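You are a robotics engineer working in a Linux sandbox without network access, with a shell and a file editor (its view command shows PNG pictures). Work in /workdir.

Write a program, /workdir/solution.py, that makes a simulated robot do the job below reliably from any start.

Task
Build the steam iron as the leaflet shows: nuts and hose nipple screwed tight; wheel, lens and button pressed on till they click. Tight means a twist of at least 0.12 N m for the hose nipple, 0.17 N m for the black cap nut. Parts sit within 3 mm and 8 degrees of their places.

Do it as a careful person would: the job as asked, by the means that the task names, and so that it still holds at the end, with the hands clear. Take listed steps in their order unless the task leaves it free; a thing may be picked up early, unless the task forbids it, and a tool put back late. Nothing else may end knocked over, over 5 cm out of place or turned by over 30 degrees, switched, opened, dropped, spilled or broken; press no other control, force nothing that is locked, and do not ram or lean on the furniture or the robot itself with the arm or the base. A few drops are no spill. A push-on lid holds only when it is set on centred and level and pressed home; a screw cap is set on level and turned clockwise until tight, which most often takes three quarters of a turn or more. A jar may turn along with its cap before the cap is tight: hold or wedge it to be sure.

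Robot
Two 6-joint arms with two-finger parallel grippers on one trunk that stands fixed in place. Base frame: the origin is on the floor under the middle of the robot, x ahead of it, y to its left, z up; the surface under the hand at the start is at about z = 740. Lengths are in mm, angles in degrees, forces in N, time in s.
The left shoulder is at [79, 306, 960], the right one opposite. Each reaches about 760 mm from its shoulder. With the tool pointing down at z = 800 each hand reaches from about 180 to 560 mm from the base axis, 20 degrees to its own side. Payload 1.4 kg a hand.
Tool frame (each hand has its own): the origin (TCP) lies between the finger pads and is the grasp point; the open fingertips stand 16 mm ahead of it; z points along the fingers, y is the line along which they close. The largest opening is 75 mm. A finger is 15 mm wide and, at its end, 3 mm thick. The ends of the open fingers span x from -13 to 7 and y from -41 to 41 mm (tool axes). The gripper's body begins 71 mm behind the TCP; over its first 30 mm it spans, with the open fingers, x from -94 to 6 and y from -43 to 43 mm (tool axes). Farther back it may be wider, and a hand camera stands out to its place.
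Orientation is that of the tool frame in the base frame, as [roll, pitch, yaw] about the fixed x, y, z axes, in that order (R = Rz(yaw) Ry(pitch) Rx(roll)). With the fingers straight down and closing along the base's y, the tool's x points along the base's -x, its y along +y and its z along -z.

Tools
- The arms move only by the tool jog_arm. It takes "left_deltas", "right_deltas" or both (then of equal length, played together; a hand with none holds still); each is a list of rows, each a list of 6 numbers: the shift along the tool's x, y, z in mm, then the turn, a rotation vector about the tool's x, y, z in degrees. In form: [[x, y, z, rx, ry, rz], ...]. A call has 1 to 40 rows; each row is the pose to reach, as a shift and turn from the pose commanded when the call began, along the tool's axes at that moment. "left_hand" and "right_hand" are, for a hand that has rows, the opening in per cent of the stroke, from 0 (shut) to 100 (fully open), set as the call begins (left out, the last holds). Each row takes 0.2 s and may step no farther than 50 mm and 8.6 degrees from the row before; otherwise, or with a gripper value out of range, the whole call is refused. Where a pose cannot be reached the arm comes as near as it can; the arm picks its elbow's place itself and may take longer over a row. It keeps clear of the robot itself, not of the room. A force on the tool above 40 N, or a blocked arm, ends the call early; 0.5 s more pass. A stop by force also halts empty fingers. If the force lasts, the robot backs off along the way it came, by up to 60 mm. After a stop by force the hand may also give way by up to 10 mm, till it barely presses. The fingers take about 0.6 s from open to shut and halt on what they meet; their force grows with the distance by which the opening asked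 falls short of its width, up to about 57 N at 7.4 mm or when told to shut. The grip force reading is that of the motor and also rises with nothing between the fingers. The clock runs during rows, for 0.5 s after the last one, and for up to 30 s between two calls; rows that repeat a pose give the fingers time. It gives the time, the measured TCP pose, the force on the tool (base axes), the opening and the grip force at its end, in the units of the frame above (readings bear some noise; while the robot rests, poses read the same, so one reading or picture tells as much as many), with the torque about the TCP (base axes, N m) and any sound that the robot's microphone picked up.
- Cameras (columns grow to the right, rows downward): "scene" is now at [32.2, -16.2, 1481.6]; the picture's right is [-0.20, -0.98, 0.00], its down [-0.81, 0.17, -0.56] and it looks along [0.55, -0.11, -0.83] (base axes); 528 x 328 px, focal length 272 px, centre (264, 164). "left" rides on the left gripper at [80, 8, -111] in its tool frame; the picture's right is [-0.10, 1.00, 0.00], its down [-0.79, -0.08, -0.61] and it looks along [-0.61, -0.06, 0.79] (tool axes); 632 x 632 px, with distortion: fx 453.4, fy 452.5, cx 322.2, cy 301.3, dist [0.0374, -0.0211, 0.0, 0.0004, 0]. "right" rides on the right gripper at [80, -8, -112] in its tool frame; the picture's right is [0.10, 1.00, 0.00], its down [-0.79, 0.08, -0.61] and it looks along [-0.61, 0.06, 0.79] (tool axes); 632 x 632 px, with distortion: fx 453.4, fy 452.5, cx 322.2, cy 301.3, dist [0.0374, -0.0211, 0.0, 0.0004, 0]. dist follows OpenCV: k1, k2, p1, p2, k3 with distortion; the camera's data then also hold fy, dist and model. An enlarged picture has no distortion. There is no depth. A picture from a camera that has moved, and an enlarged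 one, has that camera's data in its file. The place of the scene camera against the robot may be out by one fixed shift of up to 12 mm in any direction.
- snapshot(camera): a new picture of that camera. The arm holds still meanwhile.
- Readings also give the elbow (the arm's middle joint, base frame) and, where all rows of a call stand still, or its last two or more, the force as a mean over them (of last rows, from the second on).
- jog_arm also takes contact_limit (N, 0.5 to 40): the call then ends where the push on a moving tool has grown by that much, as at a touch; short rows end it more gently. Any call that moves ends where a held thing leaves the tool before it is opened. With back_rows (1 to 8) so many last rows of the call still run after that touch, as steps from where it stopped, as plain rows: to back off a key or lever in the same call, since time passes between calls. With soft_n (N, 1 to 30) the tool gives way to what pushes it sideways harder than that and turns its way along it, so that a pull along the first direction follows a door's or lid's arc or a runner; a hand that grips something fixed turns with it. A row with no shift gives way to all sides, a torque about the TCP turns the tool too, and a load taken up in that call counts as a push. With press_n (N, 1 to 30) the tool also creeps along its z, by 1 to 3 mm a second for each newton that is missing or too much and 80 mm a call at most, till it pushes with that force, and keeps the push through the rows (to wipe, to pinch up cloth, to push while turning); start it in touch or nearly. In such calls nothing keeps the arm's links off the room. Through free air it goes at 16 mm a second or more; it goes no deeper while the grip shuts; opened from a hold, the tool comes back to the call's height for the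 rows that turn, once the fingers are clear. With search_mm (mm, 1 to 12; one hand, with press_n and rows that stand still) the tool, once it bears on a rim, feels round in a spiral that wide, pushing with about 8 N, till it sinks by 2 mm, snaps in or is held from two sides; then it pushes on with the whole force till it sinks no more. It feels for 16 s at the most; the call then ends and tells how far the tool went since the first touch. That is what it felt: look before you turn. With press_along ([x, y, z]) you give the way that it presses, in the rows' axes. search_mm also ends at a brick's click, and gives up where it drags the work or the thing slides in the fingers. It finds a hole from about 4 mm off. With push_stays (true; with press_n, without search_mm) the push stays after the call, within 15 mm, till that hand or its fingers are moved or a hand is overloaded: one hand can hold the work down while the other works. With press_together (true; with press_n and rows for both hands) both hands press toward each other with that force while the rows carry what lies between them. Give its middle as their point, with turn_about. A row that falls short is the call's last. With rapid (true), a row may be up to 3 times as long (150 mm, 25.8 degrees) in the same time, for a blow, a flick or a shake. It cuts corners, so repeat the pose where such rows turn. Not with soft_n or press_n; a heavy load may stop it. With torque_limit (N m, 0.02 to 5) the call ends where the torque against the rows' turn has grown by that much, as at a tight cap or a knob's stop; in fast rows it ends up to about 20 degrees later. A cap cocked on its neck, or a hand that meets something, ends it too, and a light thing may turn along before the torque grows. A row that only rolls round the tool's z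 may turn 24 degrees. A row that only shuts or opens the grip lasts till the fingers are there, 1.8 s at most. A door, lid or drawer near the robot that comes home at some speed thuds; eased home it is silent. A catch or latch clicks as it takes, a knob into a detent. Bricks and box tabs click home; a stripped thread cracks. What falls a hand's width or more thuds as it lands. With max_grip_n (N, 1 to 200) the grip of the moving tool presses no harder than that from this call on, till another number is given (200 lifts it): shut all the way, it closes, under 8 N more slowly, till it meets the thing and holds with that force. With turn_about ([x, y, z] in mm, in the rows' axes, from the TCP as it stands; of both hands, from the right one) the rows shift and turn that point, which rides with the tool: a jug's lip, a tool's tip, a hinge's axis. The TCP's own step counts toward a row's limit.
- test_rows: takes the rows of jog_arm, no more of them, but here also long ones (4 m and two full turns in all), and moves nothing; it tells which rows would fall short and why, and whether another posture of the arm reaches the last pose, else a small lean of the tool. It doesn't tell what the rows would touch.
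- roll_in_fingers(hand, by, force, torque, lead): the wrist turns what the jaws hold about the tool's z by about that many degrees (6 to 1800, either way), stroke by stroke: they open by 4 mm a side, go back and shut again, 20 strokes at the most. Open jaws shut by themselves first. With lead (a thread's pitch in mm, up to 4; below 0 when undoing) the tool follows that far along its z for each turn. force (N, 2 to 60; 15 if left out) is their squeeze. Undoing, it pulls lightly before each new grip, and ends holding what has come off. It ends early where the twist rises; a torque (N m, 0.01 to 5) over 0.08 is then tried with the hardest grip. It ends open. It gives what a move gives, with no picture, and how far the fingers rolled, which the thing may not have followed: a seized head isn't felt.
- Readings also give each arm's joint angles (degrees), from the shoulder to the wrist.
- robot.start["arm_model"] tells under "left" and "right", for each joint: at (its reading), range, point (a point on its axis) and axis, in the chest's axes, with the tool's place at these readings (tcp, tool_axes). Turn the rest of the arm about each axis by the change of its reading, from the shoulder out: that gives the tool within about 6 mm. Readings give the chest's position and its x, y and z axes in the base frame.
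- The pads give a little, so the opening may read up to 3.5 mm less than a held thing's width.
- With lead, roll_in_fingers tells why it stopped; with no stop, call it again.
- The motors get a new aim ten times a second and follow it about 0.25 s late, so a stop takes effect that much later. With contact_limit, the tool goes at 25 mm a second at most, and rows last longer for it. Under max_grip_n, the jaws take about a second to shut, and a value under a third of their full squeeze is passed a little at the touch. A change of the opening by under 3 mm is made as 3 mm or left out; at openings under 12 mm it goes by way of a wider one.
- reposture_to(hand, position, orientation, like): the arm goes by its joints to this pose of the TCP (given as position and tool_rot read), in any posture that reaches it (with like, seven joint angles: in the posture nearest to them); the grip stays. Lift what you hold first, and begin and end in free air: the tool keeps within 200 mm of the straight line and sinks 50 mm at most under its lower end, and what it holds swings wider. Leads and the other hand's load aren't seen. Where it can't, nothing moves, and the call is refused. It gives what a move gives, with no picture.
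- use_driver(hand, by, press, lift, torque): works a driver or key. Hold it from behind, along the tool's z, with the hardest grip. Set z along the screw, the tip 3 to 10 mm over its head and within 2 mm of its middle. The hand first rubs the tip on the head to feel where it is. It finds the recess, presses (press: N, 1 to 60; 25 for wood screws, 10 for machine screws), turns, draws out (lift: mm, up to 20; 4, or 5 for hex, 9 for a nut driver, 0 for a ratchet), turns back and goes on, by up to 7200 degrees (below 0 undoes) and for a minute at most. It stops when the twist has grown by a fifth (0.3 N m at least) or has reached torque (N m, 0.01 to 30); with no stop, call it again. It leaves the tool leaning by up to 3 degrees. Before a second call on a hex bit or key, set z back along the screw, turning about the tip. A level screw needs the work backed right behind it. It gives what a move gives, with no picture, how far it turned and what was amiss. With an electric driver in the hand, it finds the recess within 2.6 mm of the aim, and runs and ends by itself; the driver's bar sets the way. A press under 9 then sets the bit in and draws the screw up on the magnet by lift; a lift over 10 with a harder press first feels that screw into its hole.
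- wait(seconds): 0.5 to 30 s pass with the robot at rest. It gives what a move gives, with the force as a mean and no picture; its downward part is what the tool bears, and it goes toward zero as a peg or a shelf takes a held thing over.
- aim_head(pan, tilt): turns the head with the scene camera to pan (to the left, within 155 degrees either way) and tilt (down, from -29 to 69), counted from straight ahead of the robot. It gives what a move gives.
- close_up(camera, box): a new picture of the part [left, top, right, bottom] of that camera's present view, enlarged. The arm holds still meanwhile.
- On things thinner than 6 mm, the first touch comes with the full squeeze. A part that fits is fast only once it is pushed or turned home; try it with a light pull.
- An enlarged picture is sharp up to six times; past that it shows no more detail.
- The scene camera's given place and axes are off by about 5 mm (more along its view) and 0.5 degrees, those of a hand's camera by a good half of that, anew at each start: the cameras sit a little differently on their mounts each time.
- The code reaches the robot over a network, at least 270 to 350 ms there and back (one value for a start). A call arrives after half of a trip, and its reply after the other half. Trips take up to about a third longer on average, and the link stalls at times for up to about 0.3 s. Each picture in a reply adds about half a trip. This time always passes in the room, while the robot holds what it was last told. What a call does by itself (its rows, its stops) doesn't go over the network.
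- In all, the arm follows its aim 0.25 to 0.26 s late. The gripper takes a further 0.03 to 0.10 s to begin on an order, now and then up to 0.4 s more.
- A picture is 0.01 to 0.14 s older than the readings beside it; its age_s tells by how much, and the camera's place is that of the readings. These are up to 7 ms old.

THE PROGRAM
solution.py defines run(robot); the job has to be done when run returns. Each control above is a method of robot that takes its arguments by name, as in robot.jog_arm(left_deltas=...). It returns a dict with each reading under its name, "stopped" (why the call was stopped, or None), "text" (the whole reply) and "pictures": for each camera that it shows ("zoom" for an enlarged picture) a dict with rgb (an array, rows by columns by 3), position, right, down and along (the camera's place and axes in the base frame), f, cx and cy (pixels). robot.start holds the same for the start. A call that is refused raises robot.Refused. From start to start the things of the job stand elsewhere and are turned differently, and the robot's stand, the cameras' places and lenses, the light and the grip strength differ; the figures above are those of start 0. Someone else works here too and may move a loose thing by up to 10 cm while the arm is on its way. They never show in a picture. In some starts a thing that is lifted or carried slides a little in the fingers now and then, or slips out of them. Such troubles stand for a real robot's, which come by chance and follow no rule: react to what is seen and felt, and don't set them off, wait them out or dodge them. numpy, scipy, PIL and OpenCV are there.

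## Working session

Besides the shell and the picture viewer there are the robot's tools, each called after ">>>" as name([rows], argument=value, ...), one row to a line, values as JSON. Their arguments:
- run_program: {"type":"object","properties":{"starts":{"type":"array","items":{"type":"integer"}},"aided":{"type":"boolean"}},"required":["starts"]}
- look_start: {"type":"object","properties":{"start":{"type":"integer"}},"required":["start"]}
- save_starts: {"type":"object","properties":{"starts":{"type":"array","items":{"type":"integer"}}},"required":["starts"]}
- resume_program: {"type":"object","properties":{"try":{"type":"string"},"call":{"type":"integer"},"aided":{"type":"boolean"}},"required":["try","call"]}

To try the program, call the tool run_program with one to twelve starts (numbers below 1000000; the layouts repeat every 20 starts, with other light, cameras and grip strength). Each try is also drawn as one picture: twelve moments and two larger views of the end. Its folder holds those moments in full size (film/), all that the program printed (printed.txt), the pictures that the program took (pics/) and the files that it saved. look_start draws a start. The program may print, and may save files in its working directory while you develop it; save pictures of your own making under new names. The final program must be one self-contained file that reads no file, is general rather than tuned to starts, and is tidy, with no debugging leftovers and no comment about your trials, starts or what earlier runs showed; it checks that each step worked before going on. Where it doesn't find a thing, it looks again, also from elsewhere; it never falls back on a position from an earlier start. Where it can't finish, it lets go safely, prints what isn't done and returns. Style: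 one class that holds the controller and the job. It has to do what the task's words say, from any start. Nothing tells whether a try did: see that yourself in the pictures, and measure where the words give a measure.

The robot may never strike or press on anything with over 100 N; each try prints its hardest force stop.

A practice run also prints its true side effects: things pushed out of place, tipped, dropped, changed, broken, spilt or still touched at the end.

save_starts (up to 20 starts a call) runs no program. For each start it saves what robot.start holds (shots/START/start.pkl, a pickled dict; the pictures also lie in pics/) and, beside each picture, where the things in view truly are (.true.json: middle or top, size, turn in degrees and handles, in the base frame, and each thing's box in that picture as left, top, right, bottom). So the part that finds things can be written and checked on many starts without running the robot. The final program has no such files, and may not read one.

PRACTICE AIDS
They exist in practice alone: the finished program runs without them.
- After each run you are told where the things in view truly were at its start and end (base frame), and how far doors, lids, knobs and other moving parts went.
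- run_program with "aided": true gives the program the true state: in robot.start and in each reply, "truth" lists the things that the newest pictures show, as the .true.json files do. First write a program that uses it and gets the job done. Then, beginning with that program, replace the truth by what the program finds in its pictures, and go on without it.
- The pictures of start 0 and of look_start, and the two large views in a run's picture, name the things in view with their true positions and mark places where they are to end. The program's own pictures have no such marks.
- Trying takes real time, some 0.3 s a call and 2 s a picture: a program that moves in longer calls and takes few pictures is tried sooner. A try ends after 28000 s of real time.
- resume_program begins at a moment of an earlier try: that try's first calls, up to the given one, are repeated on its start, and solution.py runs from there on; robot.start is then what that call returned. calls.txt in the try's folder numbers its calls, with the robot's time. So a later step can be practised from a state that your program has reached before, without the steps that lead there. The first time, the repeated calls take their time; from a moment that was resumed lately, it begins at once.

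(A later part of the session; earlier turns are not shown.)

```bash
cd /workdir && ls && cat mk.sh && wc -l src/* && ls dev runs | head -100
```

```text
dev
mk.sh
pics
res.sh
runs
shots
solution.py
src
src_v1
src_v2
start0
#!/bin/bash
# ./mk.sh -> dev build ; ./mk.sh final -> clean build
cd /workdir
if [ "$1" = final ]; then cat src/[a-y]_*.py | grep -v '#dev$' > solution.py; else cat src/[a-z]_*.py > solution.py; [ -n "$1" ] && echo "$1" >> solution.py; fi
python3 -c "import ast;ast.parse(open('solution.py').read())" && wc -l solution.py
   166 src/a_geom.py
    92 src/b_shapes.py
   260 src/c_vision.py
    28 src/d_gripper.py
    61 src/e_parts.py
   197 src/f_survey.py
   145 src/g_plan.py
   846 src/h_robot.py
   137 src/z_dev.py
  1932 total
dev:
D.pkl
D2.pkl
cal_elem.py
cal_finger.py
cal_parts.py
cal_sole.py
calib.py
common.py
dims.py
finger.py
kin.py
lib.py
maps.pkl
mk_maps.py
mont.py
offline.py
play.py
play2.py
play3.py
play4.py
rect.py
replay.py
show.py
t_survey.py

runs:
002_start7
003_start7
005_start1
005_start15
005_start9
006_start1
006_start21
006_start41
007_start0
007_start10
007_start11
007_start13
007_start15
007_start17
007_start2
007_start4
007_start6
007_start8
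008_start1
008_start15
008_start17
009_start1
009_start15
010_start14
010_start35
010_start9
011_start1
011_start14
011_start17
011_start8
011_start9
012_start1
013_start1
014_start1
015_start1
015_start10
015_start14
015_start15
015_start17
015_start4
015_start8
015_start9
```

```bash
cd /workdir && cat src/a_geom.py src/b_shapes.py src/d_gripper.py src/e_parts.py
```

```text
"""Builds the steam iron with two soft arms, guided by shape models that are fitted to camera pictures."""
import contextlib
import functools
import itertools
import re

import cv2
import numpy as np
from scipy.linalg import block_diag
from scipy.spatial import ConvexHull
from scipy.spatial.distance import cdist
from scipy.spatial.transform import Rotation

# ----------------------------------------------------------------------------- poses and arms (mm, radians)

SIDE = {'left': 1.0, 'right': -1.0}
UPPER_ARM, FOREARM, FOREARM_BEND, WRIST = 264.0, 252.24, np.radians(13.76), 74.0
HAND = np.array([43.7, 0.0, 166.2])
JOINT_LOW = np.radians([-135, -75, 28, -84, -78, -114])
JOINT_HIGH = np.radians([135, 112, 165, 84, 78, 114])
UP = np.array([0.0, 0.0, 1.0])


def turn(axis, angle):
    """Rotation matrix about the x, y or z axis (0, 1, 2)."""
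    i, j = (axis + 1) % 3, (axis + 2) % 3
    R = np.eye(3)
    R[i, i] = R[j, j] = np.cos(angle)
    R[j, i] = np.sin(angle)
    R[i, j] = -R[j, i]
    return R


def pose(p=(0, 0, 0), R=None):
    T = np.eye(4)
    T[:3, 3] = p
    if R is not None:
        T[:3, :3] = R
    return T


def level(p, yaw):
    return pose(p, turn(2, yaw))


def inverse(T):
    return pose(-T[:3, :3].T @ T[:3, 3], T[:3, :3].T)


def apply(T, points):
    return np.asarray(points, float) @ T[:3, :3].T + T[:3, 3]


def twist_pose(twist):
    return pose(twist[:3], Rotation.from_rotvec(twist[3:]).as_matrix())


def pose_twist(T):
    return np.r_[T[:3, 3], Rotation.from_matrix(T[:3, :3]).as_rotvec()]


def yaw_of(T):
    return np.arctan2(T[1, 0], T[0, 0])


def lean_of(T):
    return np.arccos(np.clip(T[2, 2], -1, 1))


def wrap(angle):
    return (angle + np.pi) % (2 * np.pi) - np.pi


def unit(v):
    return v / np.maximum(np.linalg.norm(v, axis=-1, keepdims=True), 1e-12)


def tool_pose(p, yaw, tilt=0.0):
    """Fingers down with the camera looking along yaw; tilt swings the fingertips that way."""
    return pose(p, turn(2, yaw) @ turn(1, np.pi - tilt))


def arm_base(hand):
    return np.array([60.0, 300.0 * SIDE[hand], 960.1])


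def bearing(hand, p):
    d = np.asarray(p)[:2] - arm_base(hand)[:2]
    return np.arctan2(d[1], d[0])


def forward(hand, q):
    links = np.array([UPPER_ARM, FOREARM, WRIST])
    pitch = np.array([q[1], q[1] + q[2] - FOREARM_BEND, q[1] + q[2] + q[3]])
    swing = turn(2, q[0])
    R = swing @ turn(1, pitch[2]) @ turn(0, q[4]) @ turn(2, q[5])
    return pose(arm_base(hand) + swing @ [20 + links @ np.sin(pitch), 0, links @ np.cos(pitch)] + R @ HAND, R)


def joints(hand, T):
    """Joint angles for tool poses; the arm is taken as stretched where a pose lies too far."""
    R = T[..., :3, :3]
    x, y, z = np.moveaxis(T[..., :3, 3] - R @ HAND - arm_base(hand), -1, 0)
    swing = np.arctan2(y, x)
    c, s = np.cos(swing)[..., None], np.sin(swing)[..., None]
    ahead, aside = c * R[..., 0, :] + s * R[..., 1, :], c * R[..., 1, :] - s * R[..., 0, :]
    pitch = np.arctan2(ahead[..., 2], R[..., 2, 2]) % (2 * np.pi)
    r, z = np.hypot(x, y) - 20 - WRIST * np.sin(pitch), z - WRIST * np.cos(pitch)
    bend = np.arccos(np.clip((r * r + z * z - UPPER_ARM ** 2 - FOREARM ** 2) / (2 * UPPER_ARM * FOREARM), -1, 1))
    shoulder = np.arctan2(r, z) - np.arctan2(FOREARM * np.sin(bend), UPPER_ARM + FOREARM * np.cos(bend))
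    elbow = bend + FOREARM_BEND
    return np.stack([swing, shoulder, elbow, pitch - shoulder - elbow,
                     -np.arcsin(np.clip(aside[..., 2], -1, 1)), np.arctan2(aside[..., 0], aside[..., 1])], -1)


def strain(q):
    """Grows from 0 as joints come near their limits, and is infinite beyond them."""
    room = np.minimum(q - JOINT_LOW, JOINT_HIGH - q) / np.radians([10, 10, 22, 10, 10, 14])
    return np.where(room < 0, np.inf, 3 * np.clip(1 - room, 0, 1) ** 2).sum(-1)


def lifted(T, height):
    return pose((0, 0, height)) @ T


def swung(hand, T, height):
    """T raised by the shoulder joint alone."""
    shoulder = level(arm_base(hand), joints(hand, T)[0]) @ pose((20, 0, 0))
    local = inverse(shoulder) @ T
    return shoulder @ pose(R=turn(1, -height / local[0, 3])) @ local


def gap(A, B):
    """The shift and the turn from pose A to pose B, along the base's axes."""
    return np.r_[B[:3, 3] - A[:3, 3], Rotation.from_matrix(B[:3, :3] @ A[:3, :3].T).as_rotvec()]


def nudged(T, change):
    return pose(T[:3, 3] + change[:3], Rotation.from_rotvec(change[3:]).as_matrix() @ T[:3, :3])


def span(change):
    """The length of a shift or, if that takes longer, of a turn."""
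    return max(np.linalg.norm(change[:3]), 330 * np.linalg.norm(change[3:]))


def line(A, B):
    change = gap(A, B)
    return [nudged(A, share * change) for share in np.linspace(0, 1, int(span(change) / 8) + 2)]


def slopes(function, x):
    """How the pose that function gives shifts and turns with each of its arguments."""
    T = function(x)
    return np.array([gap(T, function(x + step)) for step in 1e-4 * np.eye(len(x))]).T / 1e-4


def paced(hand, path, speed, last):
    """Picks a joint goal for each row from a dense path: speed mm apart at most, slowing to last at the end."""
    tools = [forward(hand, q) for q in path]
    lengths = np.cumsum([0] + [span(gap(A, B)) + 1e-6 for A, B in zip(tools, tools[1:])])
    marks, step = [lengths[-1]], last
    while marks[-1] > 1.2 * step:
        marks.append(marks[-1] - step)
        step = min(1.7 * step, speed, 6 + 0.45 * marks[-1])
    return list(np.array([np.interp(marks[::-1], lengths, angles) for angles in np.transpose(path)]).T)


# ----------------------------------------------------------------------------- shapes

def line_samples(a, b):
    count = max(int(np.linalg.norm(b - a) / 0.7 + 0.37), 1)
    return a + np.outer((np.arange(count) + 0.5) / count, b - a), np.tile(unit(b - a), (count, 1))


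def make_shape(points=(), directions=(), cones=(), hulls=()):
    """Edge samples, cone pieces (for contours), convex solids (for hiding and clearance) and points on their edges."""
    solids, skin = [], [np.zeros((0, 3))]
    for corners in hulls:
        hull = ConvexHull(corners)
        planes = np.unique(hull.equations.round(5), axis=0)
        centre = (np.min(corners, 0) + np.max(corners, 0)) / 2
        solids.append((planes[:, :3], planes[:, 3], centre, np.linalg.norm(corners - centre, axis=1).max()))
        for face, others, plane in zip(hull.simplices, hull.neighbors, hull.equations):
            for k in np.flatnonzero(hull.equations[others, :3] @ plane[:3] < 0.999):
                a, b = corners[np.delete(face, k)]
                skin.append(np.linspace(a, b, int(np.linalg.norm(b - a) / 4) + 2))
    skin = np.vstack(skin)
    return {'points': np.reshape(points, (-1, 3)), 'directions': np.reshape(directions, (-1, 3)), 'cones': list(cones),
            'solids': solids, 'skin': skin[np.unique(np.round(skin / 3), axis=0, return_index=True)[1]], 'margin': 0.6}


def join(*shapes, margin=0.6):
    joined = {key: np.vstack([s[key] for s in shapes]) for key in ('points', 'directions', 'skin')}
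    return dict(joined, margin=margin, **{key: [x for s in shapes for x in s[key]] for key in ('cones', 'solids')})


def wire(corners, closed=False):
    corners = np.asarray(corners, float)
    ends = np.roll(corners, -1, 0) if closed else corners[1:]
    lines = [line_samples(a, b) for a, b in zip(corners, ends)]
    return make_shape(*(np.vstack([line[k] for line in lines]) for k in (0, 1)))


def circle(r, z, count, x=0.0, y=0.0):
    angle = np.arange(count) * 2 * np.pi / count
    return np.c_[x + r * np.cos(angle), y + r * np.sin(angle), np.full(count, z)]


def ring(r, z, x=0.0, y=0.0):
    count = 24 + 12 * int(r / 1.9 + 0.37)
    return make_shape(circle(r, z, count, x, y), np.cross(UP, circle(1, 0, count)))


def lathe(profile, x=0.0, y=0.0, creases=None):
    """A turned piece from its (radius, height) profile; creases picks the corners that show as rings."""
    rings = [ring(*profile[k], x, y) for k in (range(len(profile)) if creases is None else creases)]
    walls = [(a, b) for a, b in zip(profile, profile[1:]) if b[1] - a[1] > 0.3]
    return join(*rings, make_shape(cones=[(pose((x, y, 0)), a, b) for a, b in walls],
                                   hulls=[np.vstack([circle(*a, 20, x, y), circle(*b, 20, x, y)]) for a, b in walls]))


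def rod(a, b, r):
    a, b = np.asarray(a, float), np.asarray(b, float)
    axis, length = unit(b - a), np.linalg.norm(b - a)
    T = pose(a, np.c_[UP, np.cross(axis, UP), axis])
    return make_shape(cones=[(T, (r, 0), (r, length))],
                      hulls=[apply(T, np.vstack([circle(r, 0, 12), circle(r, length, 12)]))])


def raised(outline, z):
    return np.c_[outline, np.full(len(outline), z)]


def mirrored(half):
    """A closed outline from its half with y >= 0."""
    return np.array(list(half) + [(x, -y) for x, y in half[::-1] if y > 0], float)


def slab(outline, z0, z1, foot=True, uprights=()):
    top, bottom = raised(outline, z1), raised(outline, z0)
    return join(wire(top, True), *([wire(bottom, True)] if foot else []),
                *(wire([bottom[k], top[k]]) for k in uprights), make_shape(hulls=[np.vstack([top, bottom])]))


def block(x0, x1, half, z0, z1, foot=True):
    return slab(mirrored([(x0, half), (x1, half)]), z0, z1, foot, range(4))


def bar(x0, x1, half, height, radius):
    """A box with rounded edges, of which only the contours show."""
    low, high = np.array([x0, -half, 0]) + radius, np.array([x1, half, height]) - radius
    corners = np.array([(x, y, z) for z in (low[2], high[2])
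                        for x, y in ((low[0], low[1]), (high[0], low[1]), (high[0], high[1]), (low[0], high[1]))])
    rods = [rod(corners[k], corners[k // 4 * 4 + (k + 1) % 4], radius) for k in range(8)]
    uprights = [lathe([(radius, low[2]), (radius, high[2])], x, y, ()) for x, y, _ in corners[:4]]
    ball = radius * unit(np.array([(x, y, z) for x in (-1, 0, 1) for y in (-1, 0, 1) for z in (-1, 0, 1)], float))
    return make_shape(cones=join(*rods, *uprights)['cones'], hulls=[(corners[:, None] + ball).reshape(-1, 3)])


# ----------------------------------------------------------------------------- the gripper (tool frame)

def finger_outline(width):
    """The contours of both fingers as their own camera sees them."""
    fingers = []
    for s in (1, -1):
        outer = [(6.5, s * (width / 2 + y), z) for y, z in ((22.2, -48), (14.7, -30), (7.2, -12), (5.1, 0), (2.5, 14.5))]
        inner = [(x, s * width / 2, z) for x, z in ((6.5, 14.5), (-4.5, 15.5), (-14, 6), (-22, -5), (-30, -18), (-39, -32))]
        fingers.append(wire(outer + inner))
    return join(*fingers)


def cuboid(xs, ys, zs):
    return np.array([(x, y, z) for x in xs for y in ys for z in zs], float)


@functools.lru_cache(None)
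def gripper_shape(width):
    """The solids of fingers, carriage, body, wrist and camera."""
    sections = ((15.5, -5, 2.5), (0, -18, 5.2), (-12, -26, 7.3), (-50, -56, 23), (-66, -94, 23))
    hulls = [np.vstack([cuboid((x, 6.5), (s * width / 2, s * (width / 2 + y)), (z,)) for z, x, y in pair])
             for s in (1, -1) for pair in zip(sections, sections[1:])]
    hulls += [cuboid((-94, 6.5), (-width / 2 - 10, width / 2 + 10), (-63, -75)), cuboid((-94, 6.5), (-44, 44), (-71, -101)),
              np.vstack([circle(35, z, 10, -HAND[0]) for z in (-101, -270)]),
              cuboid((-15, 85), (-15, 15), (-114, -140)), cuboid((67, 108), (-23, 23), (-100, -142))]
    return dict(make_shape(hulls=hulls), skin=np.vstack(hulls), margin=1.0)


# ----------------------------------------------------------------------------- the parts
# Each part stands on z = 0. The long ones have their origin between the studs and x towards the heel.

TABLE, TRAY_FLOOR, TRAY_RIM = 740.0, 744.0, 756.0
STUD_X, STUD_TOP = 47.5, 141.6
SOLE_TOP, PAD_TOP, PLATE_TOP, STRIP_TOP, POST_TOP, HANDLE_TOP = 14.0, 23.0, 31.0, 59.8, 104.8, 126.8
FUSE_X, LENS_X, BUTTON_X, STUB = -25.9, -70.4, -74.3, (66.6, 34.8)


def hull_outline(nose, corner, heel, half_widths):
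    return mirrored([(nose, 0)] + list(zip((-100, -80, -60, -40, -20, 0, 20, 45, 70, corner, heel), half_widths)))


def stud_holes(r, z):
    return join(ring(r, z, -STUD_X), ring(r, z, STUD_X))


def soleplate_shape():
    outline = hull_outline(-115.7, 87.6, 91.4, (12.8, 26.5, 37.3, 45.5, 50.9, 54.0, 54.9, 54.5, 53.5, 52.0, 48.1))
    pad = mirrored([(-40.5 - 21.3 * np.cos(a), 21.3 * np.sin(a)) for a in np.linspace(0, np.pi / 2, 5)] + [(57.9, 21.3)])
    stud = [(2.9, PAD_TOP), (2.9, 120.0), (2.9, STUD_TOP - 0.9), (2.0, STUD_TOP)]
    return join(slab(outline, 2.0, SOLE_TOP), slab(pad, SOLE_TOP, PAD_TOP, False),
                *(lathe(stud, x, creases=(0, 1, 3)) for x in (-STUD_X, STUD_X)))


def element_shape():
    bend = [(-40.5 - 27.75 * np.sin(a), 27.75 * np.cos(a), 3.9) for a in np.linspace(0, np.pi, 9)]
    tube = [(60, 27.75, 3.9), *bend, (60, -27.75, 3.9)]
    return join(*(rod(a, b, 4.0) for a, b in zip(tube, tube[1:])), block(60, 75.8, 33, 0, 18.7),
                *(lathe([(2.9, 18.7), (2.9, 21.1)], 68, y) for y in (-22, 22)))


def cover_shape():
    outline = hull_outline(-111.0, 84.9, 88.7, (9.3, 23.0, 33.6, 42.5, 48.0, 51.1, 52.1, 51.6, 50.7, 49.4, 45.6))
    label = raised([(7.5, -42.9), (67.4, -42.9), (67.4, -27.1), (7.5, -27.1)], 35.5)
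    return join(slab(outline, 0, 35.5, False), block(-79.2, 77.3, 18.85, 35.5, 45.3), wire(label, True),
                stud_holes(3.8, 45.3), ring(5.85, 45.3), lathe([(4, 45.3), (4, 50.2), (2.9, 51.4)], LENS_X),
                lathe([(7.7, 35.5), (7.7, 45.8), (3.85, 45.8), (3.85, 53.5), (3, 54.6)], *STUB, creases=(0, 1, 2, 4)))


SHAPES = {
    'soleplate': soleplate_shape(),
    'element': element_shape(),
    'plate': join(block(-57.35, 57.35, 25.85, 0.3, 7.8), stud_holes(3.5, 7.8), ring(6.5, 7.8, FUSE_X), ring(12.95, 7.8)),
    'cover': cover_shape(),
    'handle': join(bar(-85.4, 67.3, 13.9, 22, 4.6), stud_holes(3.5, 22), lathe([(4, 22), (4, 27), (3.1, 28)], BUTTON_X)),
    'fuse': lathe([(5.9, 0.6), (5.9, 4), (5.7, 4), (5.7, 16.8), (5.9, 16.8), (5.9, 19.7), (5, 20.9)], creases=(0, 1, 4, 5, 6)),
    'thermostat': lathe([(12.45, 0), (12.45, 5.5), (12.45, 18.6), (11.6, 19.4), (4.5, 19.4), (4.5, 36.8), (3, 36.8),
                         (3, 44), (2, 45)], creases=(0, 1, 2, 4, 5, 8)),
    'spacer': join(lathe([(8, 0), (8, 15.5)]), ring(3.5, 14.8)),
    'wheel': join(lathe([(15.5, 0), (15.5, 12.3), (14.7, 13.7)]), ring(9.85, 14)),
    'lens': lathe([(7, 0), (7, 10.8), (5, 12.9)]),
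    'nipple': join(lathe([(10.1, 0), (10.1, 12), (5.15, 12), (5.15, 21), (6.2, 22), (6.2, 26.9), (4.6, 28.6)],
                         creases=(0, 1, 2, 4, 5, 6)), ring(2.1, 28.6)),
    'post': join(lathe([(8.45, 0), (8.45, 45)]), ring(3.5, 44.5)),
    'washer': join(lathe([(9.3, 0), (9.3, 2.6)]), ring(3.5, 2.6)),
    'nut': lathe([(11.2, 0), (11.2, 15.6), (8.5, 18.2)]),
    'button': lathe([(7.7, 0), (7.7, 11), (5.75, 13)]),
}
```

```bash
cd /workdir && cat src/c_vision.py src/f_survey.py
```

```text
# ----------------------------------------------------------------------------- fitting shapes to pictures

def world_pose(frames, name):
    """frames maps a name to (parent, pose in the parent); the base frame is None."""
    if name is None:
        return np.eye(4)
    parent, T = frames[name]
    return world_pose(frames, parent) @ T


def lineage(frames, name):
    return [] if name is None else [name] + lineage(frames, frames[name][0])


def make_view(picture, frame):
    """An undistorted picture with its colour gradients; frame names its camera."""
    f, centre = np.array([picture['f'], picture.get('fy', picture['f'])]), np.array([picture['cx'], picture['cy']]) - 0.5
    image = np.asarray(picture['rgb'], np.float32)
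    if 'dist' in picture:
        lens = np.array([[f[0], 0, centre[0]], [0, f[1], centre[1]], [0, 0, 1]])
        maps = cv2.initUndistortRectifyMap(lens, np.asarray(picture['dist'], float), None, lens, image.shape[1::-1], cv2.CV_32FC2)
        image = sample(image, maps[0])
    image = cv2.GaussianBlur(image, (0, 0), 1.0)
    gx, gy = (cv2.Sobel(image, cv2.CV_32F, dx, 1 - dx, scale=1 / 8) for dx in (1, 0))
    noise = float(np.median(np.sqrt((gx * gx).sum(2))))
    return {'frame': frame, 'image': image, 'gx': gx, 'gy': gy, 'floor': max(3.0 * noise, 0.8), 'f': f, 'centre': centre}


def project(view, camera, points):
    local = (np.asarray(points, float) - camera[:3, 3]) @ camera[:3, :3]
    return view['centre'] + view['f'] * local[..., :2] / np.maximum(local[..., 2:], 1e-3), local


def sample(image, uv):
    return cv2.remap(image, uv[..., 0].astype(np.float32), uv[..., 1].astype(np.float32), cv2.INTER_LINEAR,
                     borderMode=cv2.BORDER_REPLICATE)


def outline_of(shape, eye):
    """Points and directions of a shape's creases and of its contours as seen from eye."""
    points, directions = [shape['points']], [shape['directions']]
    for T, (r0, z0), (r1, z1) in shape['cones']:
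        e = (eye - T[:3, 3]) @ T[:3, :3]
        cosine = (r0 + (r1 - r0) / (z1 - z0) * (e[2] - z0)) / max(np.hypot(e[0], e[1]), 1e-6)
        if abs(cosine) < 1:
            for angle in np.arctan2(e[1], e[0]) + np.array([-1, 1]) * np.arccos(cosine):
                c, s = np.cos(angle), np.sin(angle)
                p, d = line_samples(*apply(T, [(r0 * c, r0 * s, z0), (r1 * c, r1 * s, z1)]))
                points.append(p)
                directions.append(d)
    return np.vstack(points), np.vstack(directions)


def blocked(shape, eye, points, margin):
    """Which points lie behind one of the shape's convex solids, these grown by margin."""
    hidden = np.zeros(len(points), bool)
    rays = points - eye
    for normals, offsets, centre, radius in shape['solids']:
        along = np.clip(rays @ (centre - eye) / (rays * rays).sum(1), 0, 1)
        near = np.flatnonzero(~hidden & (np.linalg.norm(eye + along[:, None] * rays - centre, axis=1) < radius + margin))
        if len(near) and (normals @ eye + offsets).max() > margin:
            slope = rays[near] @ normals.T
            t = (margin - offsets - normals @ eye) / np.where(np.abs(slope) < 1e-9, 1e-9, slope)
            hidden[near] = np.where(slope < 0, t, 0).max(1).clip(0) < np.where(slope >= 0, t, 1).min(1).clip(None, 1)
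    return hidden


def hidden_points(frames, shapes, eye, points, own=None):
    """Which world points the bodies hide from eye; what may shift against own hides a little more."""
    hidden = np.zeros(len(points), bool)
    for name, shape in shapes.items():
        back = inverse(world_pose(frames, name))
        together = own is not None and lineage(frames, name)[-1] == lineage(frames, own)[-1]
        margin = -0.15 if together else shape['margin']
        hidden[~hidden] = blocked(shape, apply(back, eye), apply(back, points[~hidden]), margin)
    return hidden


def model_edges(frames, shapes, view, name, spacing=5.0):
    """The visible edge samples of a body, thinned out: their points and directions in its own frame."""
    camera, T = world_pose(frames, view['frame']), world_pose(frames, name)
    points, directions = outline_of(shapes[name], apply(inverse(T), camera[:3, 3]))
    uv, local = project(view, camera, apply(T, points))
    height, width = view['image'].shape[:2]
    keep = np.flatnonzero((local[:, 2] > 20) & (uv > 4).all(1) & (uv < [width - 5, height - 5]).all(1))
    keep = keep[~hidden_points(frames, shapes, camera[:3, 3], apply(T, points[keep]), name)]
    step = project(view, camera, apply(T, points[keep] + 0.1 * directions[keep]))[0] - uv[keep]
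    travelled = np.cumsum(np.minimum(np.linalg.norm(np.diff(uv[keep], axis=0, prepend=0), axis=1), spacing))
    first = np.diff(travelled // spacing, prepend=-1) > 0
    keep = keep[first & (np.linalg.norm(step, axis=1) * local[keep, 2] > 0.03 * view['f'][0])]
    return points[keep], directions[keep]


def edge_geometry(frames, view, name, points, directions):
    """Pixels, pixel normals, world points and the pixel shift along the normal for each mm that a point moves."""
    camera, T = world_pose(frames, view['frame']), world_pose(frames, name)
    world = apply(T, points)
    uv, local = project(view, camera, world)
    tangent = unit(project(view, camera, apply(T, points + 0.1 * directions))[0] - uv)
    normal = np.c_[-tangent[:, 1], tangent[:, 0]]
    scaled = normal * view['f'] / local[:, 2:]
    lever = np.c_[scaled, -(scaled * local[:, :2]).sum(1) / local[:, 2]] @ camera[:3, :3].T
    return uv, normal, world, lever


def edge_candidates(view, uv, normal, reach):
    """Offsets along each normal at which the picture has an edge of that direction, and how clear it is (0 to 1)."""
    steps = np.arange(-reach - 1.0, reach + 2.0)
    tangent = np.c_[normal[:, 1], -normal[:, 0]]
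    line = uv[:, None] + steps[None, :, None] * normal[:, None]
    gx, gy = (sum(sample(view[g], line + k * tangent[:, None]) for k in (-1.5, 0, 1.5)) / 3 for g in ('gx', 'gy'))
    across, along = (np.linalg.norm(gx * v[:, None, None, 0] + gy * v[:, None, None, 1], axis=2)
                     for v in (normal, tangent))
    before, here, after = across[:, :-2], across[:, 1:-1], across[:, 2:]
    peak = (here > before) & (here >= after) & (here > view['floor']) & (along[:, 1:-1] < 0.5 * here)
    offsets = steps[1:-1] + np.where(peak, 0.5 * (before - after) / np.minimum(before - 2 * here + after, -1e-6), 0)
    return offsets, peak * (here - view['floor']) / (here + 2.0 * view['floor'])


def edge_maps(view):
    """Half-size maps of how clear an edge is, for eight directions of its normal."""
    if 'maps' not in view:
        gx, gy = (cv2.resize(view[g], None, fx=0.5, fy=0.5, interpolation=cv2.INTER_AREA) for g in ('gx', 'gy'))
        xx, xy, yy = (gx * gx).sum(2), (gx * gy).sum(2), (gy * gy).sum(2)
        strength = np.sqrt(xx + yy)
        clear = np.clip(strength - 0.7 * view['floor'], 0, None) / (strength + 2.0 * view['floor'])
        direction = np.arctan2(2 * xy, xx - yy)
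        maps = [clear * np.clip(np.cos(direction - k * np.pi / 4), 0, 1) ** 4 for k in range(8)]
        view['maps'] = [cv2.GaussianBlur(m, (0, 0), 0.8) - 0.7 * cv2.GaussianBlur(m, (0, 0), 4.0) for m in maps]
    return view['maps']


def best_shift(view, uv, normal, reach, spins, growths):
    """Shifts, spins and scales the samples till they lie best on edges; gives the score and the pixels moved so."""
    r = int(reach / 2) + 1
    pad = 2 * r + 90
    maps = [np.pad(m, pad) for m in edge_maps(view)]
    stride = len(uv) // 400 + 1
    middle, best = uv.mean(0), (-np.inf, uv)
    distance = np.hypot(*np.mgrid[-r:r + 1, -r:r + 1]) / r
    for spin, growth in itertools.product(spins, growths):
        moved = middle + (1 + growth) * (uv - middle) @ turn(2, spin)[:2, :2].T
        bins = np.round((np.arctan2(normal[:, 1], normal[:, 0]) + spin) * 8 / np.pi).astype(int) % 8
        score = np.zeros((2 * r + 1, 2 * r + 1), np.float32)
        for k, (u, v) in zip(bins[::stride], np.round((moved[::stride] - 0.5) / 2).astype(int) + pad):
            score += maps[k][v - r:v + r + 1, u - r:u + r + 1]
        score *= (1 - 0.2 * distance ** 2) / len(bins[::stride])
        v, u = np.unravel_index(score.argmax(), score.shape)
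        if score[v, u] > best[0]:
            best = (score[v, u], moved + 2.0 * np.array([u - r, v - r]))
    return best


def edge_jacobian(frames, free, view, name, world, lever):
    """How the samples move along their normals with the twists of the free frames."""
    J = np.zeros((len(world), 6 * len(free)))
    for k, frame in enumerate(free):
        sign = (frame in lineage(frames, name)) - (frame in lineage(frames, view['frame']))
        if sign:
            T = world_pose(frames, frame)
            J[:, 6 * k:6 * k + 6] = sign * np.c_[lever @ T[:3, :3], np.cross(world - T[:3, 3], lever) @ T[:3, :3]]
    return J


def spread(*sizes):
    """A covariance from three spreads in mm and three in degrees."""
    return np.diag(np.r_[sizes[:3], np.radians(sizes[3:])] ** 2 + 1e-10)


# The widths within which an edge counts, in pixels and in mm, narrowing from round to round.
ROUNDS = ((6.0, 0.8), (3.5, 0.5), (2.0, 0.2), (1.2, 0.08))


def fit(frames, shapes, sights, free, searches=()):
    """Moves the free frames so that the bodies' edges lie on those of the pictures.

    sights lists (view, body); free maps a frame to the covariance of its present pose, in its own axes;
    searches lists (view, bodies) that are first matched as a whole, one after the other, as far as they are unsure.
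    Gives the new frames, the share and number of samples on an edge for each sight, and the new covariances.
    """
    start, frames = frames, dict(frames)
    prior = block_diag(*(np.linalg.inv(doubt) for doubt in free.values()))
    state, doubt = np.zeros(len(prior)), np.linalg.inv(prior)

    def solve(rows):
        H, g = prior, -prior @ state
        for J, target, weight in rows:
            H = H + J.T @ (J * weight[:, None])
            g = g + J.T @ (target * weight)
        return np.linalg.solve(H, g), np.linalg.inv(H)

    def advance(step):
        state[:] += step
        for k, frame in enumerate(free):
            frames[frame] = (start[frame][0], start[frame][1] @ twist_pose(state[6 * k:6 * k + 6]))

    def linearise(view, name, edges):
        uv, normal, world, lever = edge_geometry(frames, view, name, *edges)
        return uv, normal, edge_jacobian(frames, free, view, name, world, lever), np.linalg.norm(lever, axis=1)

    goals = {}
    for view, names in searches:
        seen = [(name, model_edges(frames, shapes, view, name)) for name in names]
        if sum(len(edges[0]) for _, edges in seen) <= 12:
            continue
        uv, normal, J, _ = map(np.concatenate, zip(*(linearise(view, name, edges) for name, edges in seen)))
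        arm = uv - uv.mean(0)
        plane = np.c_[normal, arm[:, 0] * normal[:, 1] - arm[:, 1] * normal[:, 0], (arm * normal).sum(1)]
        moves = np.linalg.solve(plane.T @ plane + np.diag([1, 1, 1e4, 1e4]), plane.T @ J)
        unsure = 3 * np.sqrt(np.diag(moves @ doubt @ moves.T))
        steps = np.arange(-6, 7) / np.linalg.norm(arm, axis=1).max() * 4
        score, moved = best_shift(view, uv, normal, np.clip(unsure[:2].max(), 8, 130),
                                  steps[np.abs(steps) <= unsure[2]], steps[np.abs(steps) <= min(0.8 * unsure[3], 0.15)])
        if score < 0.05:
            continue
        for (name, edges), goal in zip(seen, np.split(moved, np.cumsum([len(edges[0]) for _, edges in seen]))):
            goals[id(view), name] = (view, name, edges, goal, min(20 / len(uv), 0.5) / (1 if len(names) == 1 else 10))
        for _ in range(2):
            rows = []
            for seen_in, name, edges, goal, weight in goals.values():
                uv, normal, J, scale = linearise(seen_in, name, edges)
                rows.append((J, ((goal - uv) * normal).sum(1), weight / (9 + scale ** 2)))
            step, doubt = solve(rows)
            advance(step)

    for pixels, mm in ROUNDS:
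        seen = [model_edges(frames, shapes, view, name) for view, name in sights]
        for _ in range(4):
            found = []
            for (view, name), edges in zip(sights, seen):
                uv, normal, J, scale = linearise(view, name, edges)
                width = np.hypot(pixels, mm * scale)
                candidates = edge_candidates(view, uv, normal, int(2.5 * width.max()) + 2) if len(uv) else (J, J)
                found.append((J, *candidates, width, scale))
            step = np.zeros(len(state))
            for _ in range(3):
                rows, support = [], []
                for J, offsets, clarity, width, scale in found:
                    match = clarity * np.exp(-0.5 * ((offsets - (J @ step)[:, None]) / width[:, None]) ** 2)
                    total = match.sum(1)
                    share = total / (total + 0.12)
                    target = (match * offsets).sum(1) / np.maximum(total, 1e-9)
                    rows.append((J, target, share / (0.4 * width ** 2 + (0.2 * scale) ** 2)))
                    support.append((float(share.mean()) if len(share) else 0.0, len(share)))
                step, doubt = solve(rows)
            advance(step)
            if all(np.abs(J @ step / width).max(initial=0) < 0.3 for J, _, _, width, _ in found):
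                break
    return frames, support, {frame: doubt[6 * k:6 * k + 6, 6 * k:6 * k + 6] for k, frame in enumerate(free)}


def share_found(frames, sights, support, body):
    """How much of the outline of a body, with all that it bears, lies on edges in the picture that shows it best."""
    totals = {}
    for (view, name), (share, count) in zip(sights, support):
        if body in lineage(frames, name):
            totals[id(view)] = totals.get(id(view), 0) + np.array([share * count, count])
    return max((found / count for found, count in totals.values() if count > 14), default=0.0)


# ----------------------------------------------------------------------------- finding the parts from above

MAP_X, MAP_Y = (150.0, 900.0), (-720.0, 720.0)
LONG = ('soleplate', 'cover', 'plate', 'handle', 'element')

# Ranges of log(red / green), log(blue / green) and log brightness, counted from those of the bench.
COLOURS = {
    'table': ((-0.06, 0.06), (-0.06, 0.08), (-1.0, 0.5)),
    'tray': ((-0.15, 0.06), (0.25, 0.6), (-0.7, 0.6)),
    'steel': ((0.14, 0.28), (0.03, 0.18), (-0.4, 0.9)),
    'white': ((0.12, 0.32), (-0.02, 0.17), (0.5, 2.0)),
    'dark': ((0.12, 0.3), (0.05, 0.24), (-3.0, -0.3)),
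    'black': ((-0.08, 0.26), (0.08, 0.45), (-3.0, -0.8)),
    'red': ((1.05, 3.0), (-0.4, 0.5), (-1.5, 0.6)),
    'brown': ((0.55, 1.0), (-0.16, 0.12), (-1.0, 0.2)),
    'copper': ((0.52, 0.8), (-0.4, -0.12), (-0.6, 0.7)),
    'cork': ((0.4, 0.54), (-0.42, -0.22), (-0.3, 0.7)),
    'yellow': ((0.3, 0.6), (-3.5, -1.1), (-0.35, 0.8)),
    'brass': ((0.15, 0.75), (-3.0, -0.5), (-2.0, -0.4)),
    'green': ((-0.8, -0.3), (-0.5, -0.12), (-1.3, 0.3)),
}


def spots(xs, ys, z):
    return cuboid(xs, ys, (z,))


def halo(r, height):
    """Points beside a round part that is seen from the side of -x."""
    points = circle(r + 3.5, 0, 12)
    points[points[:, 0] > 1, 2] = height
    return np.vstack([points, spots((0,), (-r - 3.5, r + 3.5), height / 2)])


def hull_halo(z):
    return raised(hull_outline(-127, 96, 101, (23, 36, 47, 55, 60, 63, 64, 64, 63, 61, 25)), z)


# Where each part shows which colour; the first colour is the one that is sought.
SWATCHES = {
    'soleplate': {'steel': np.vstack([spots((-25, 0, 25, 50, 80), (-44, 44), 13), spots((-102, -90, 83), (0,), 13),
                                      spots((-70,), (-26, 26), 13)]), 'ground': hull_halo(6)},
    'cover': {'dark': spots((-60, -25, 20, 35, 60, 72), (-14, 14), 45), 'ground': hull_halo(20),
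              'steel': np.vstack([spots((-45, -20), (-32, 32), 35), spots((5, 25, 45), (40,), 35), spots((-97, -90), (0,), 35)])},
    'plate': {'dark': np.vstack([spots((-53, -26, 0, 26, 53), (-21, 21), 8), spots((20, 26, 32), (0,), 8)]),
              'ground': np.vstack([spots((-50, 0, 50), (-33, 33), 4), spots((-64, 64), (-20, 20), 4), spots((0, FUSE_X), (0,), 6)])},
    'handle': {'cork': spots((-81, -60, -30, 0, 30, 62), (-8, 8), 22),
               'ground': np.vstack([spots((-70, -10, 50), (-24, 24), 11), spots((-96, 78), (-8, 8), 11)])},
    'element': {'copper': np.vstack([spots((-40, -10, 20, 45), (-28, 28), 6), spots((-62,), (-19, 19), 6), [(-70, 0, 6)]]),
                'white': spots((68,), (-29, -10, 10, 29), 19), 'ground': spots((-30, 0, 30), (-40, -15, 15, 40), 2)},
    'thermostat': {'green': np.array([(-12, 0, 12), (-9, 8, 12), (-9, -8, 12), (-8, 0, 19), (0, 9, 19), (0, -9, 19)]),
                   'ground': halo(12.5, 19)},
    'wheel': {'steel': circle(6, 14, 6), 'dark': circle(12.5, 14, 8), 'ground': halo(15.5, 13)},
    'post': {'black': cuboid((-7,), (-4, 4), (6, 18, 30, 39)), 'dark': circle(6, 45, 6), 'ground': halo(8.5, 45)},
    'nut': {'dark': np.vstack([circle(7, 18, 6), [(0, 0, 18)]]), 'black': spots((-10,), (-4, 4), 7), 'ground': halo(11.2, 16)},
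    'nipple': {'brass': np.vstack([circle(7.5, 12, 6), [(-10, 0, 6), (-5, 0, 18)]]), 'ground': halo(10.2, 29)},
    'spacer': {'white': circle(5.8, 15.5, 8), 'ground': halo(8, 15.5)},
    'lens': {'yellow': circle(3.5, 13, 6), 'ground': halo(7, 12)},
    'button': {'red': circle(4, 13, 6), 'ground': halo(7.7, 12)},
    'fuse': {'brown': cuboid((-5.3,), (-2, 2), (8, 12)), 'steel': circle(2, 21, 4), 'ground': halo(6, 21)},
    'washer': {'steel': circle(6.5, 2.6, 10), 'ground': circle(14, 0, 12)},
}


def camera_pose(picture):
    u, _, v = np.linalg.svd(np.c_[picture['right'], picture['down'], picture['along']])
    return pose(picture['position'], u @ v)


def map_points(rows, columns, z=TRAY_FLOOR):
    return np.stack(np.broadcast_arrays(MAP_X[1] - rows, MAP_Y[1] - columns, z), -1)


def table_map(pictures):
    """Joins head pictures to one that looks straight down, a pixel to a mm at the trays' floor, and gives its camera."""
    eye = camera_pose(pictures[0])[:3, 3]
    floor = map_points(*np.mgrid[:MAP_X[1] - MAP_X[0], :MAP_Y[1] - MAP_Y[0]])
    total, weights = np.zeros(floor.shape, np.float32), np.full(floor.shape[:2], 1e-6, np.float32)
    for picture in pictures:
        local = apply(inverse(camera_pose(picture)), floor)
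        uv = local[..., :2] / local[..., 2:] * picture['f'] + [picture['cx'] - 0.5, picture['cy'] - 0.5]
        weight = np.minimum(uv, picture['rgb'].shape[1::-1] - uv - 1).min(2).clip(0, 30)
        total += weight[..., None] * sample(np.asarray(picture['rgb'], np.float32), uv)
        weights += weight
    return ({'rgb': total / weights[..., None], 'f': eye[2] - TRAY_FLOOR, 'cx': MAP_Y[1] - eye[1] + 0.5,
             'cy': MAP_X[1] - eye[0] + 0.5}, pose(eye, np.array([[0, -1, 0], [-1, 0, 0], [0, 0, -1.0]])))


def colour_maps(image):
    """How well each pixel fits each colour, from 0 to 1."""
    logs = np.log(image + 4)
    tone = np.dstack([logs[..., 0] - logs[..., 1], logs[..., 2] - logs[..., 1], logs.mean(2)])
    tone -= np.median(tone[(tone[..., 0] < -0.1) & (tone[..., 1] < tone[..., 0] + 0.33) & (tone[..., 2] > 3)], 0)

    def match(ranges):
        miss = [np.maximum(np.maximum(low - tone[..., k], tone[..., k] - high), 0) / soft
                for k, ((low, high), soft) in enumerate(zip(ranges, (0.04, 0.05, 0.12)))]
        return np.exp(-sum(m * m for m in miss))

    def smooth(values):
        return cv2.GaussianBlur(cv2.resize(values, None, fx=0.1, fy=0.1, interpolation=cv2.INTER_AREA), (0, 0), 2.5)

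    ground = np.maximum(match(COLOURS['table']), match(COLOURS['tray']))
    tone[..., 2] -= cv2.resize(smooth(ground * (tone[..., 2] - 0.05)) / (smooth(ground) + 0.02), ground.shape[::-1])
    maps = {name: match(ranges) for name, ranges in COLOURS.items()}
    return dict(maps, ground=np.maximum(maps['table'], maps['tray']))


def likely_poses(view, camera, colours, kind, z, allowed, count):
    """The best poses, with their scores, at which a part's swatches lie on their colours."""
    swatches = SWATCHES[kind]
    key, points = next(iter(swatches.items()))
    stride, size = (4, 41) if kind in LONG else (1, 7)
    near = cv2.blur(colours[key] * allowed, (size * (2 if kind == 'element' else 1),) * 2) > 0.08
    rows, columns = (stride * k for k in np.nonzero((near & allowed)[::stride, ::stride]))
    if not len(rows):
        return []
    eye = camera[:3, 3]
    places = eye + (map_points(rows, columns) - eye) * (eye[2] - z - points[0, 2]) / (eye[2] - TRAY_FLOOR)
    places[:, 2] = z
    away = np.arctan2(places[:, 1] - eye[1], places[:, 0] - eye[0])
    yaws = [np.full(len(places), a) for a in np.radians(np.arange(0, 360, 6))] if kind in LONG else [away]
    scores = np.ones((len(yaws), len(places)))
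    for score, yaw in zip(scores, yaws):
        for colour, points in swatches.items():
            keep = np.flatnonzero(score > 0.15)
            turned = np.exp(1j * yaw[keep])[:, None] * (points[:, 0] + 1j * points[:, 1])
            world = places[keep, None] + np.stack(np.broadcast_arrays(turned.real, turned.imag, points[:, 2]), -1)
            uv = project(view, camera, world)[0].round().astype(int).clip(0, np.array(allowed.shape[::-1]) - 1)
            score[keep] *= 0.05 + 0.95 * colours[colour][uv[..., 1], uv[..., 0]].mean(1)
    found = []
    while len(found) < count and scores.max() > 0.15:
        k, i = np.unravel_index(scores.argmax(), scores.shape)
        found.append((scores[k, i], level(places[i], yaws[k][i])))
        alike = np.abs(wrap(np.array(yaws) - yaws[k][i])) < 1.0
        scores[alike & (np.linalg.norm(places - places[i], axis=1) < (40 if kind in LONG else 15))] = 0
    return found


def refined(view, camera, kind, T, score, fitted):
    """Fits a part, with what is fitted to it, to the map; gives the score with the edges' say, and the pose."""
    frames = {'map': (None, camera), kind: (None, T), **{name: (kind, place) for name, place in fitted.items()}}
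    shapes = {name: SHAPES[kind_of(name)] for name in [kind, *fitted]}
    sights, doubt = [(view, name) for name in shapes], spread(5, 5, 0, 0, 0, 4) if kind in LONG else spread(3, 3, 0, 0, 0, 0)
    frames, support, _ = fit(frames, shapes, sights, {kind: doubt}, [(view, list(shapes))])
    shares, counts = np.transpose(support)
    return score * (shares @ counts) / max(counts.sum(), 1), frames[kind][1]


def lies_on(mask, points):
    rows, columns = (np.array([MAP_X[1], MAP_Y[1]]) - points[:, :2]).astype(int).T
    return 0 <= min(rows.min(), columns.min()) and rows.max() < len(mask) and columns.max() < mask.shape[1] and mask[rows, columns].all()


def cover_up(mask, view, camera, T, shape):
    """Clears the pixels that a body takes up."""
    outline = cv2.convexHull(project(view, camera, apply(T, shape['skin']))[0].astype(np.float32))
    cv2.fillConvexPoly(mask, outline.round().astype(np.int32), 0)


def blobs(mask, closing, least):
    """The outlines of the large patches of a mask."""
    mask = cv2.morphologyEx(mask.astype(np.uint8), cv2.MORPH_OPEN, np.ones((3, 3), np.uint8))
    mask = cv2.morphologyEx(mask, cv2.MORPH_CLOSE, np.ones((closing, closing), np.uint8))
    outlines = cv2.findContours(mask, cv2.RETR_EXTERNAL, cv2.CHAIN_APPROX_NONE)[0]
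    return [outline[:, 0] for outline in outlines if cv2.contourArea(outline) > least]


TRAY = make_shape(hulls=[cuboid((s * 152, s * 160), (-133, 133), (0, 16)) for s in (1, -1)]
                  + [cuboid((-160, 160), (s * 125, s * 133), (0, 16)) for s in (1, -1)])
RIB_HEIGHT = 8.0
RIB = make_shape(hulls=[cuboid((-12, 12), (-4, 4), (-RIB_HEIGHT, 0))])
LEAFLET = make_shape(hulls=[np.vstack([spots((0, 193), (-215, 215), 0), spots((96,), (-215, 215), 266)])])


def find_trays(colours, eye):
    """The trays' poses, with x along their longer side."""
    poses = []
    for outline in blobs(colours['tray'] > 0.6, 5, 35000):
        corners = map_points(*cv2.boxPoints(cv2.minAreaRect(outline)).T[::-1])
        corners = eye + (corners - eye) * (eye[2] - TRAY_RIM + 4) / (eye[2] - TRAY_FLOOR)
        side = max(corners[1] - corners[0], corners[2] - corners[1], key=np.linalg.norm)
        poses.append(level([*corners.mean(0)[:2], TABLE], np.arctan2(side[1], side[0])))
    return poses


def near_edge(outline):
    """The middle and the direction, away from the robot, of a patch's edge on the robot's side."""
    lowest = np.zeros(outline[:, 0].max() + 1)
    np.maximum.at(lowest, outline[:, 0], outline[:, 1])
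    columns = np.flatnonzero(lowest > np.median(lowest[lowest > 0]) - 45)
    points = map_points(lowest[columns], columns)[:, :2]
    dx, dy, x, y = cv2.fitLine(points.astype(np.float32), cv2.DIST_WELSCH, 0, 0.01, 0.01).ravel()
    middle = np.mean(points[[0, -1], 1])
    return level((x + (middle - y) * dx / dy, middle, TABLE), np.arctan(-dx / dy))
```

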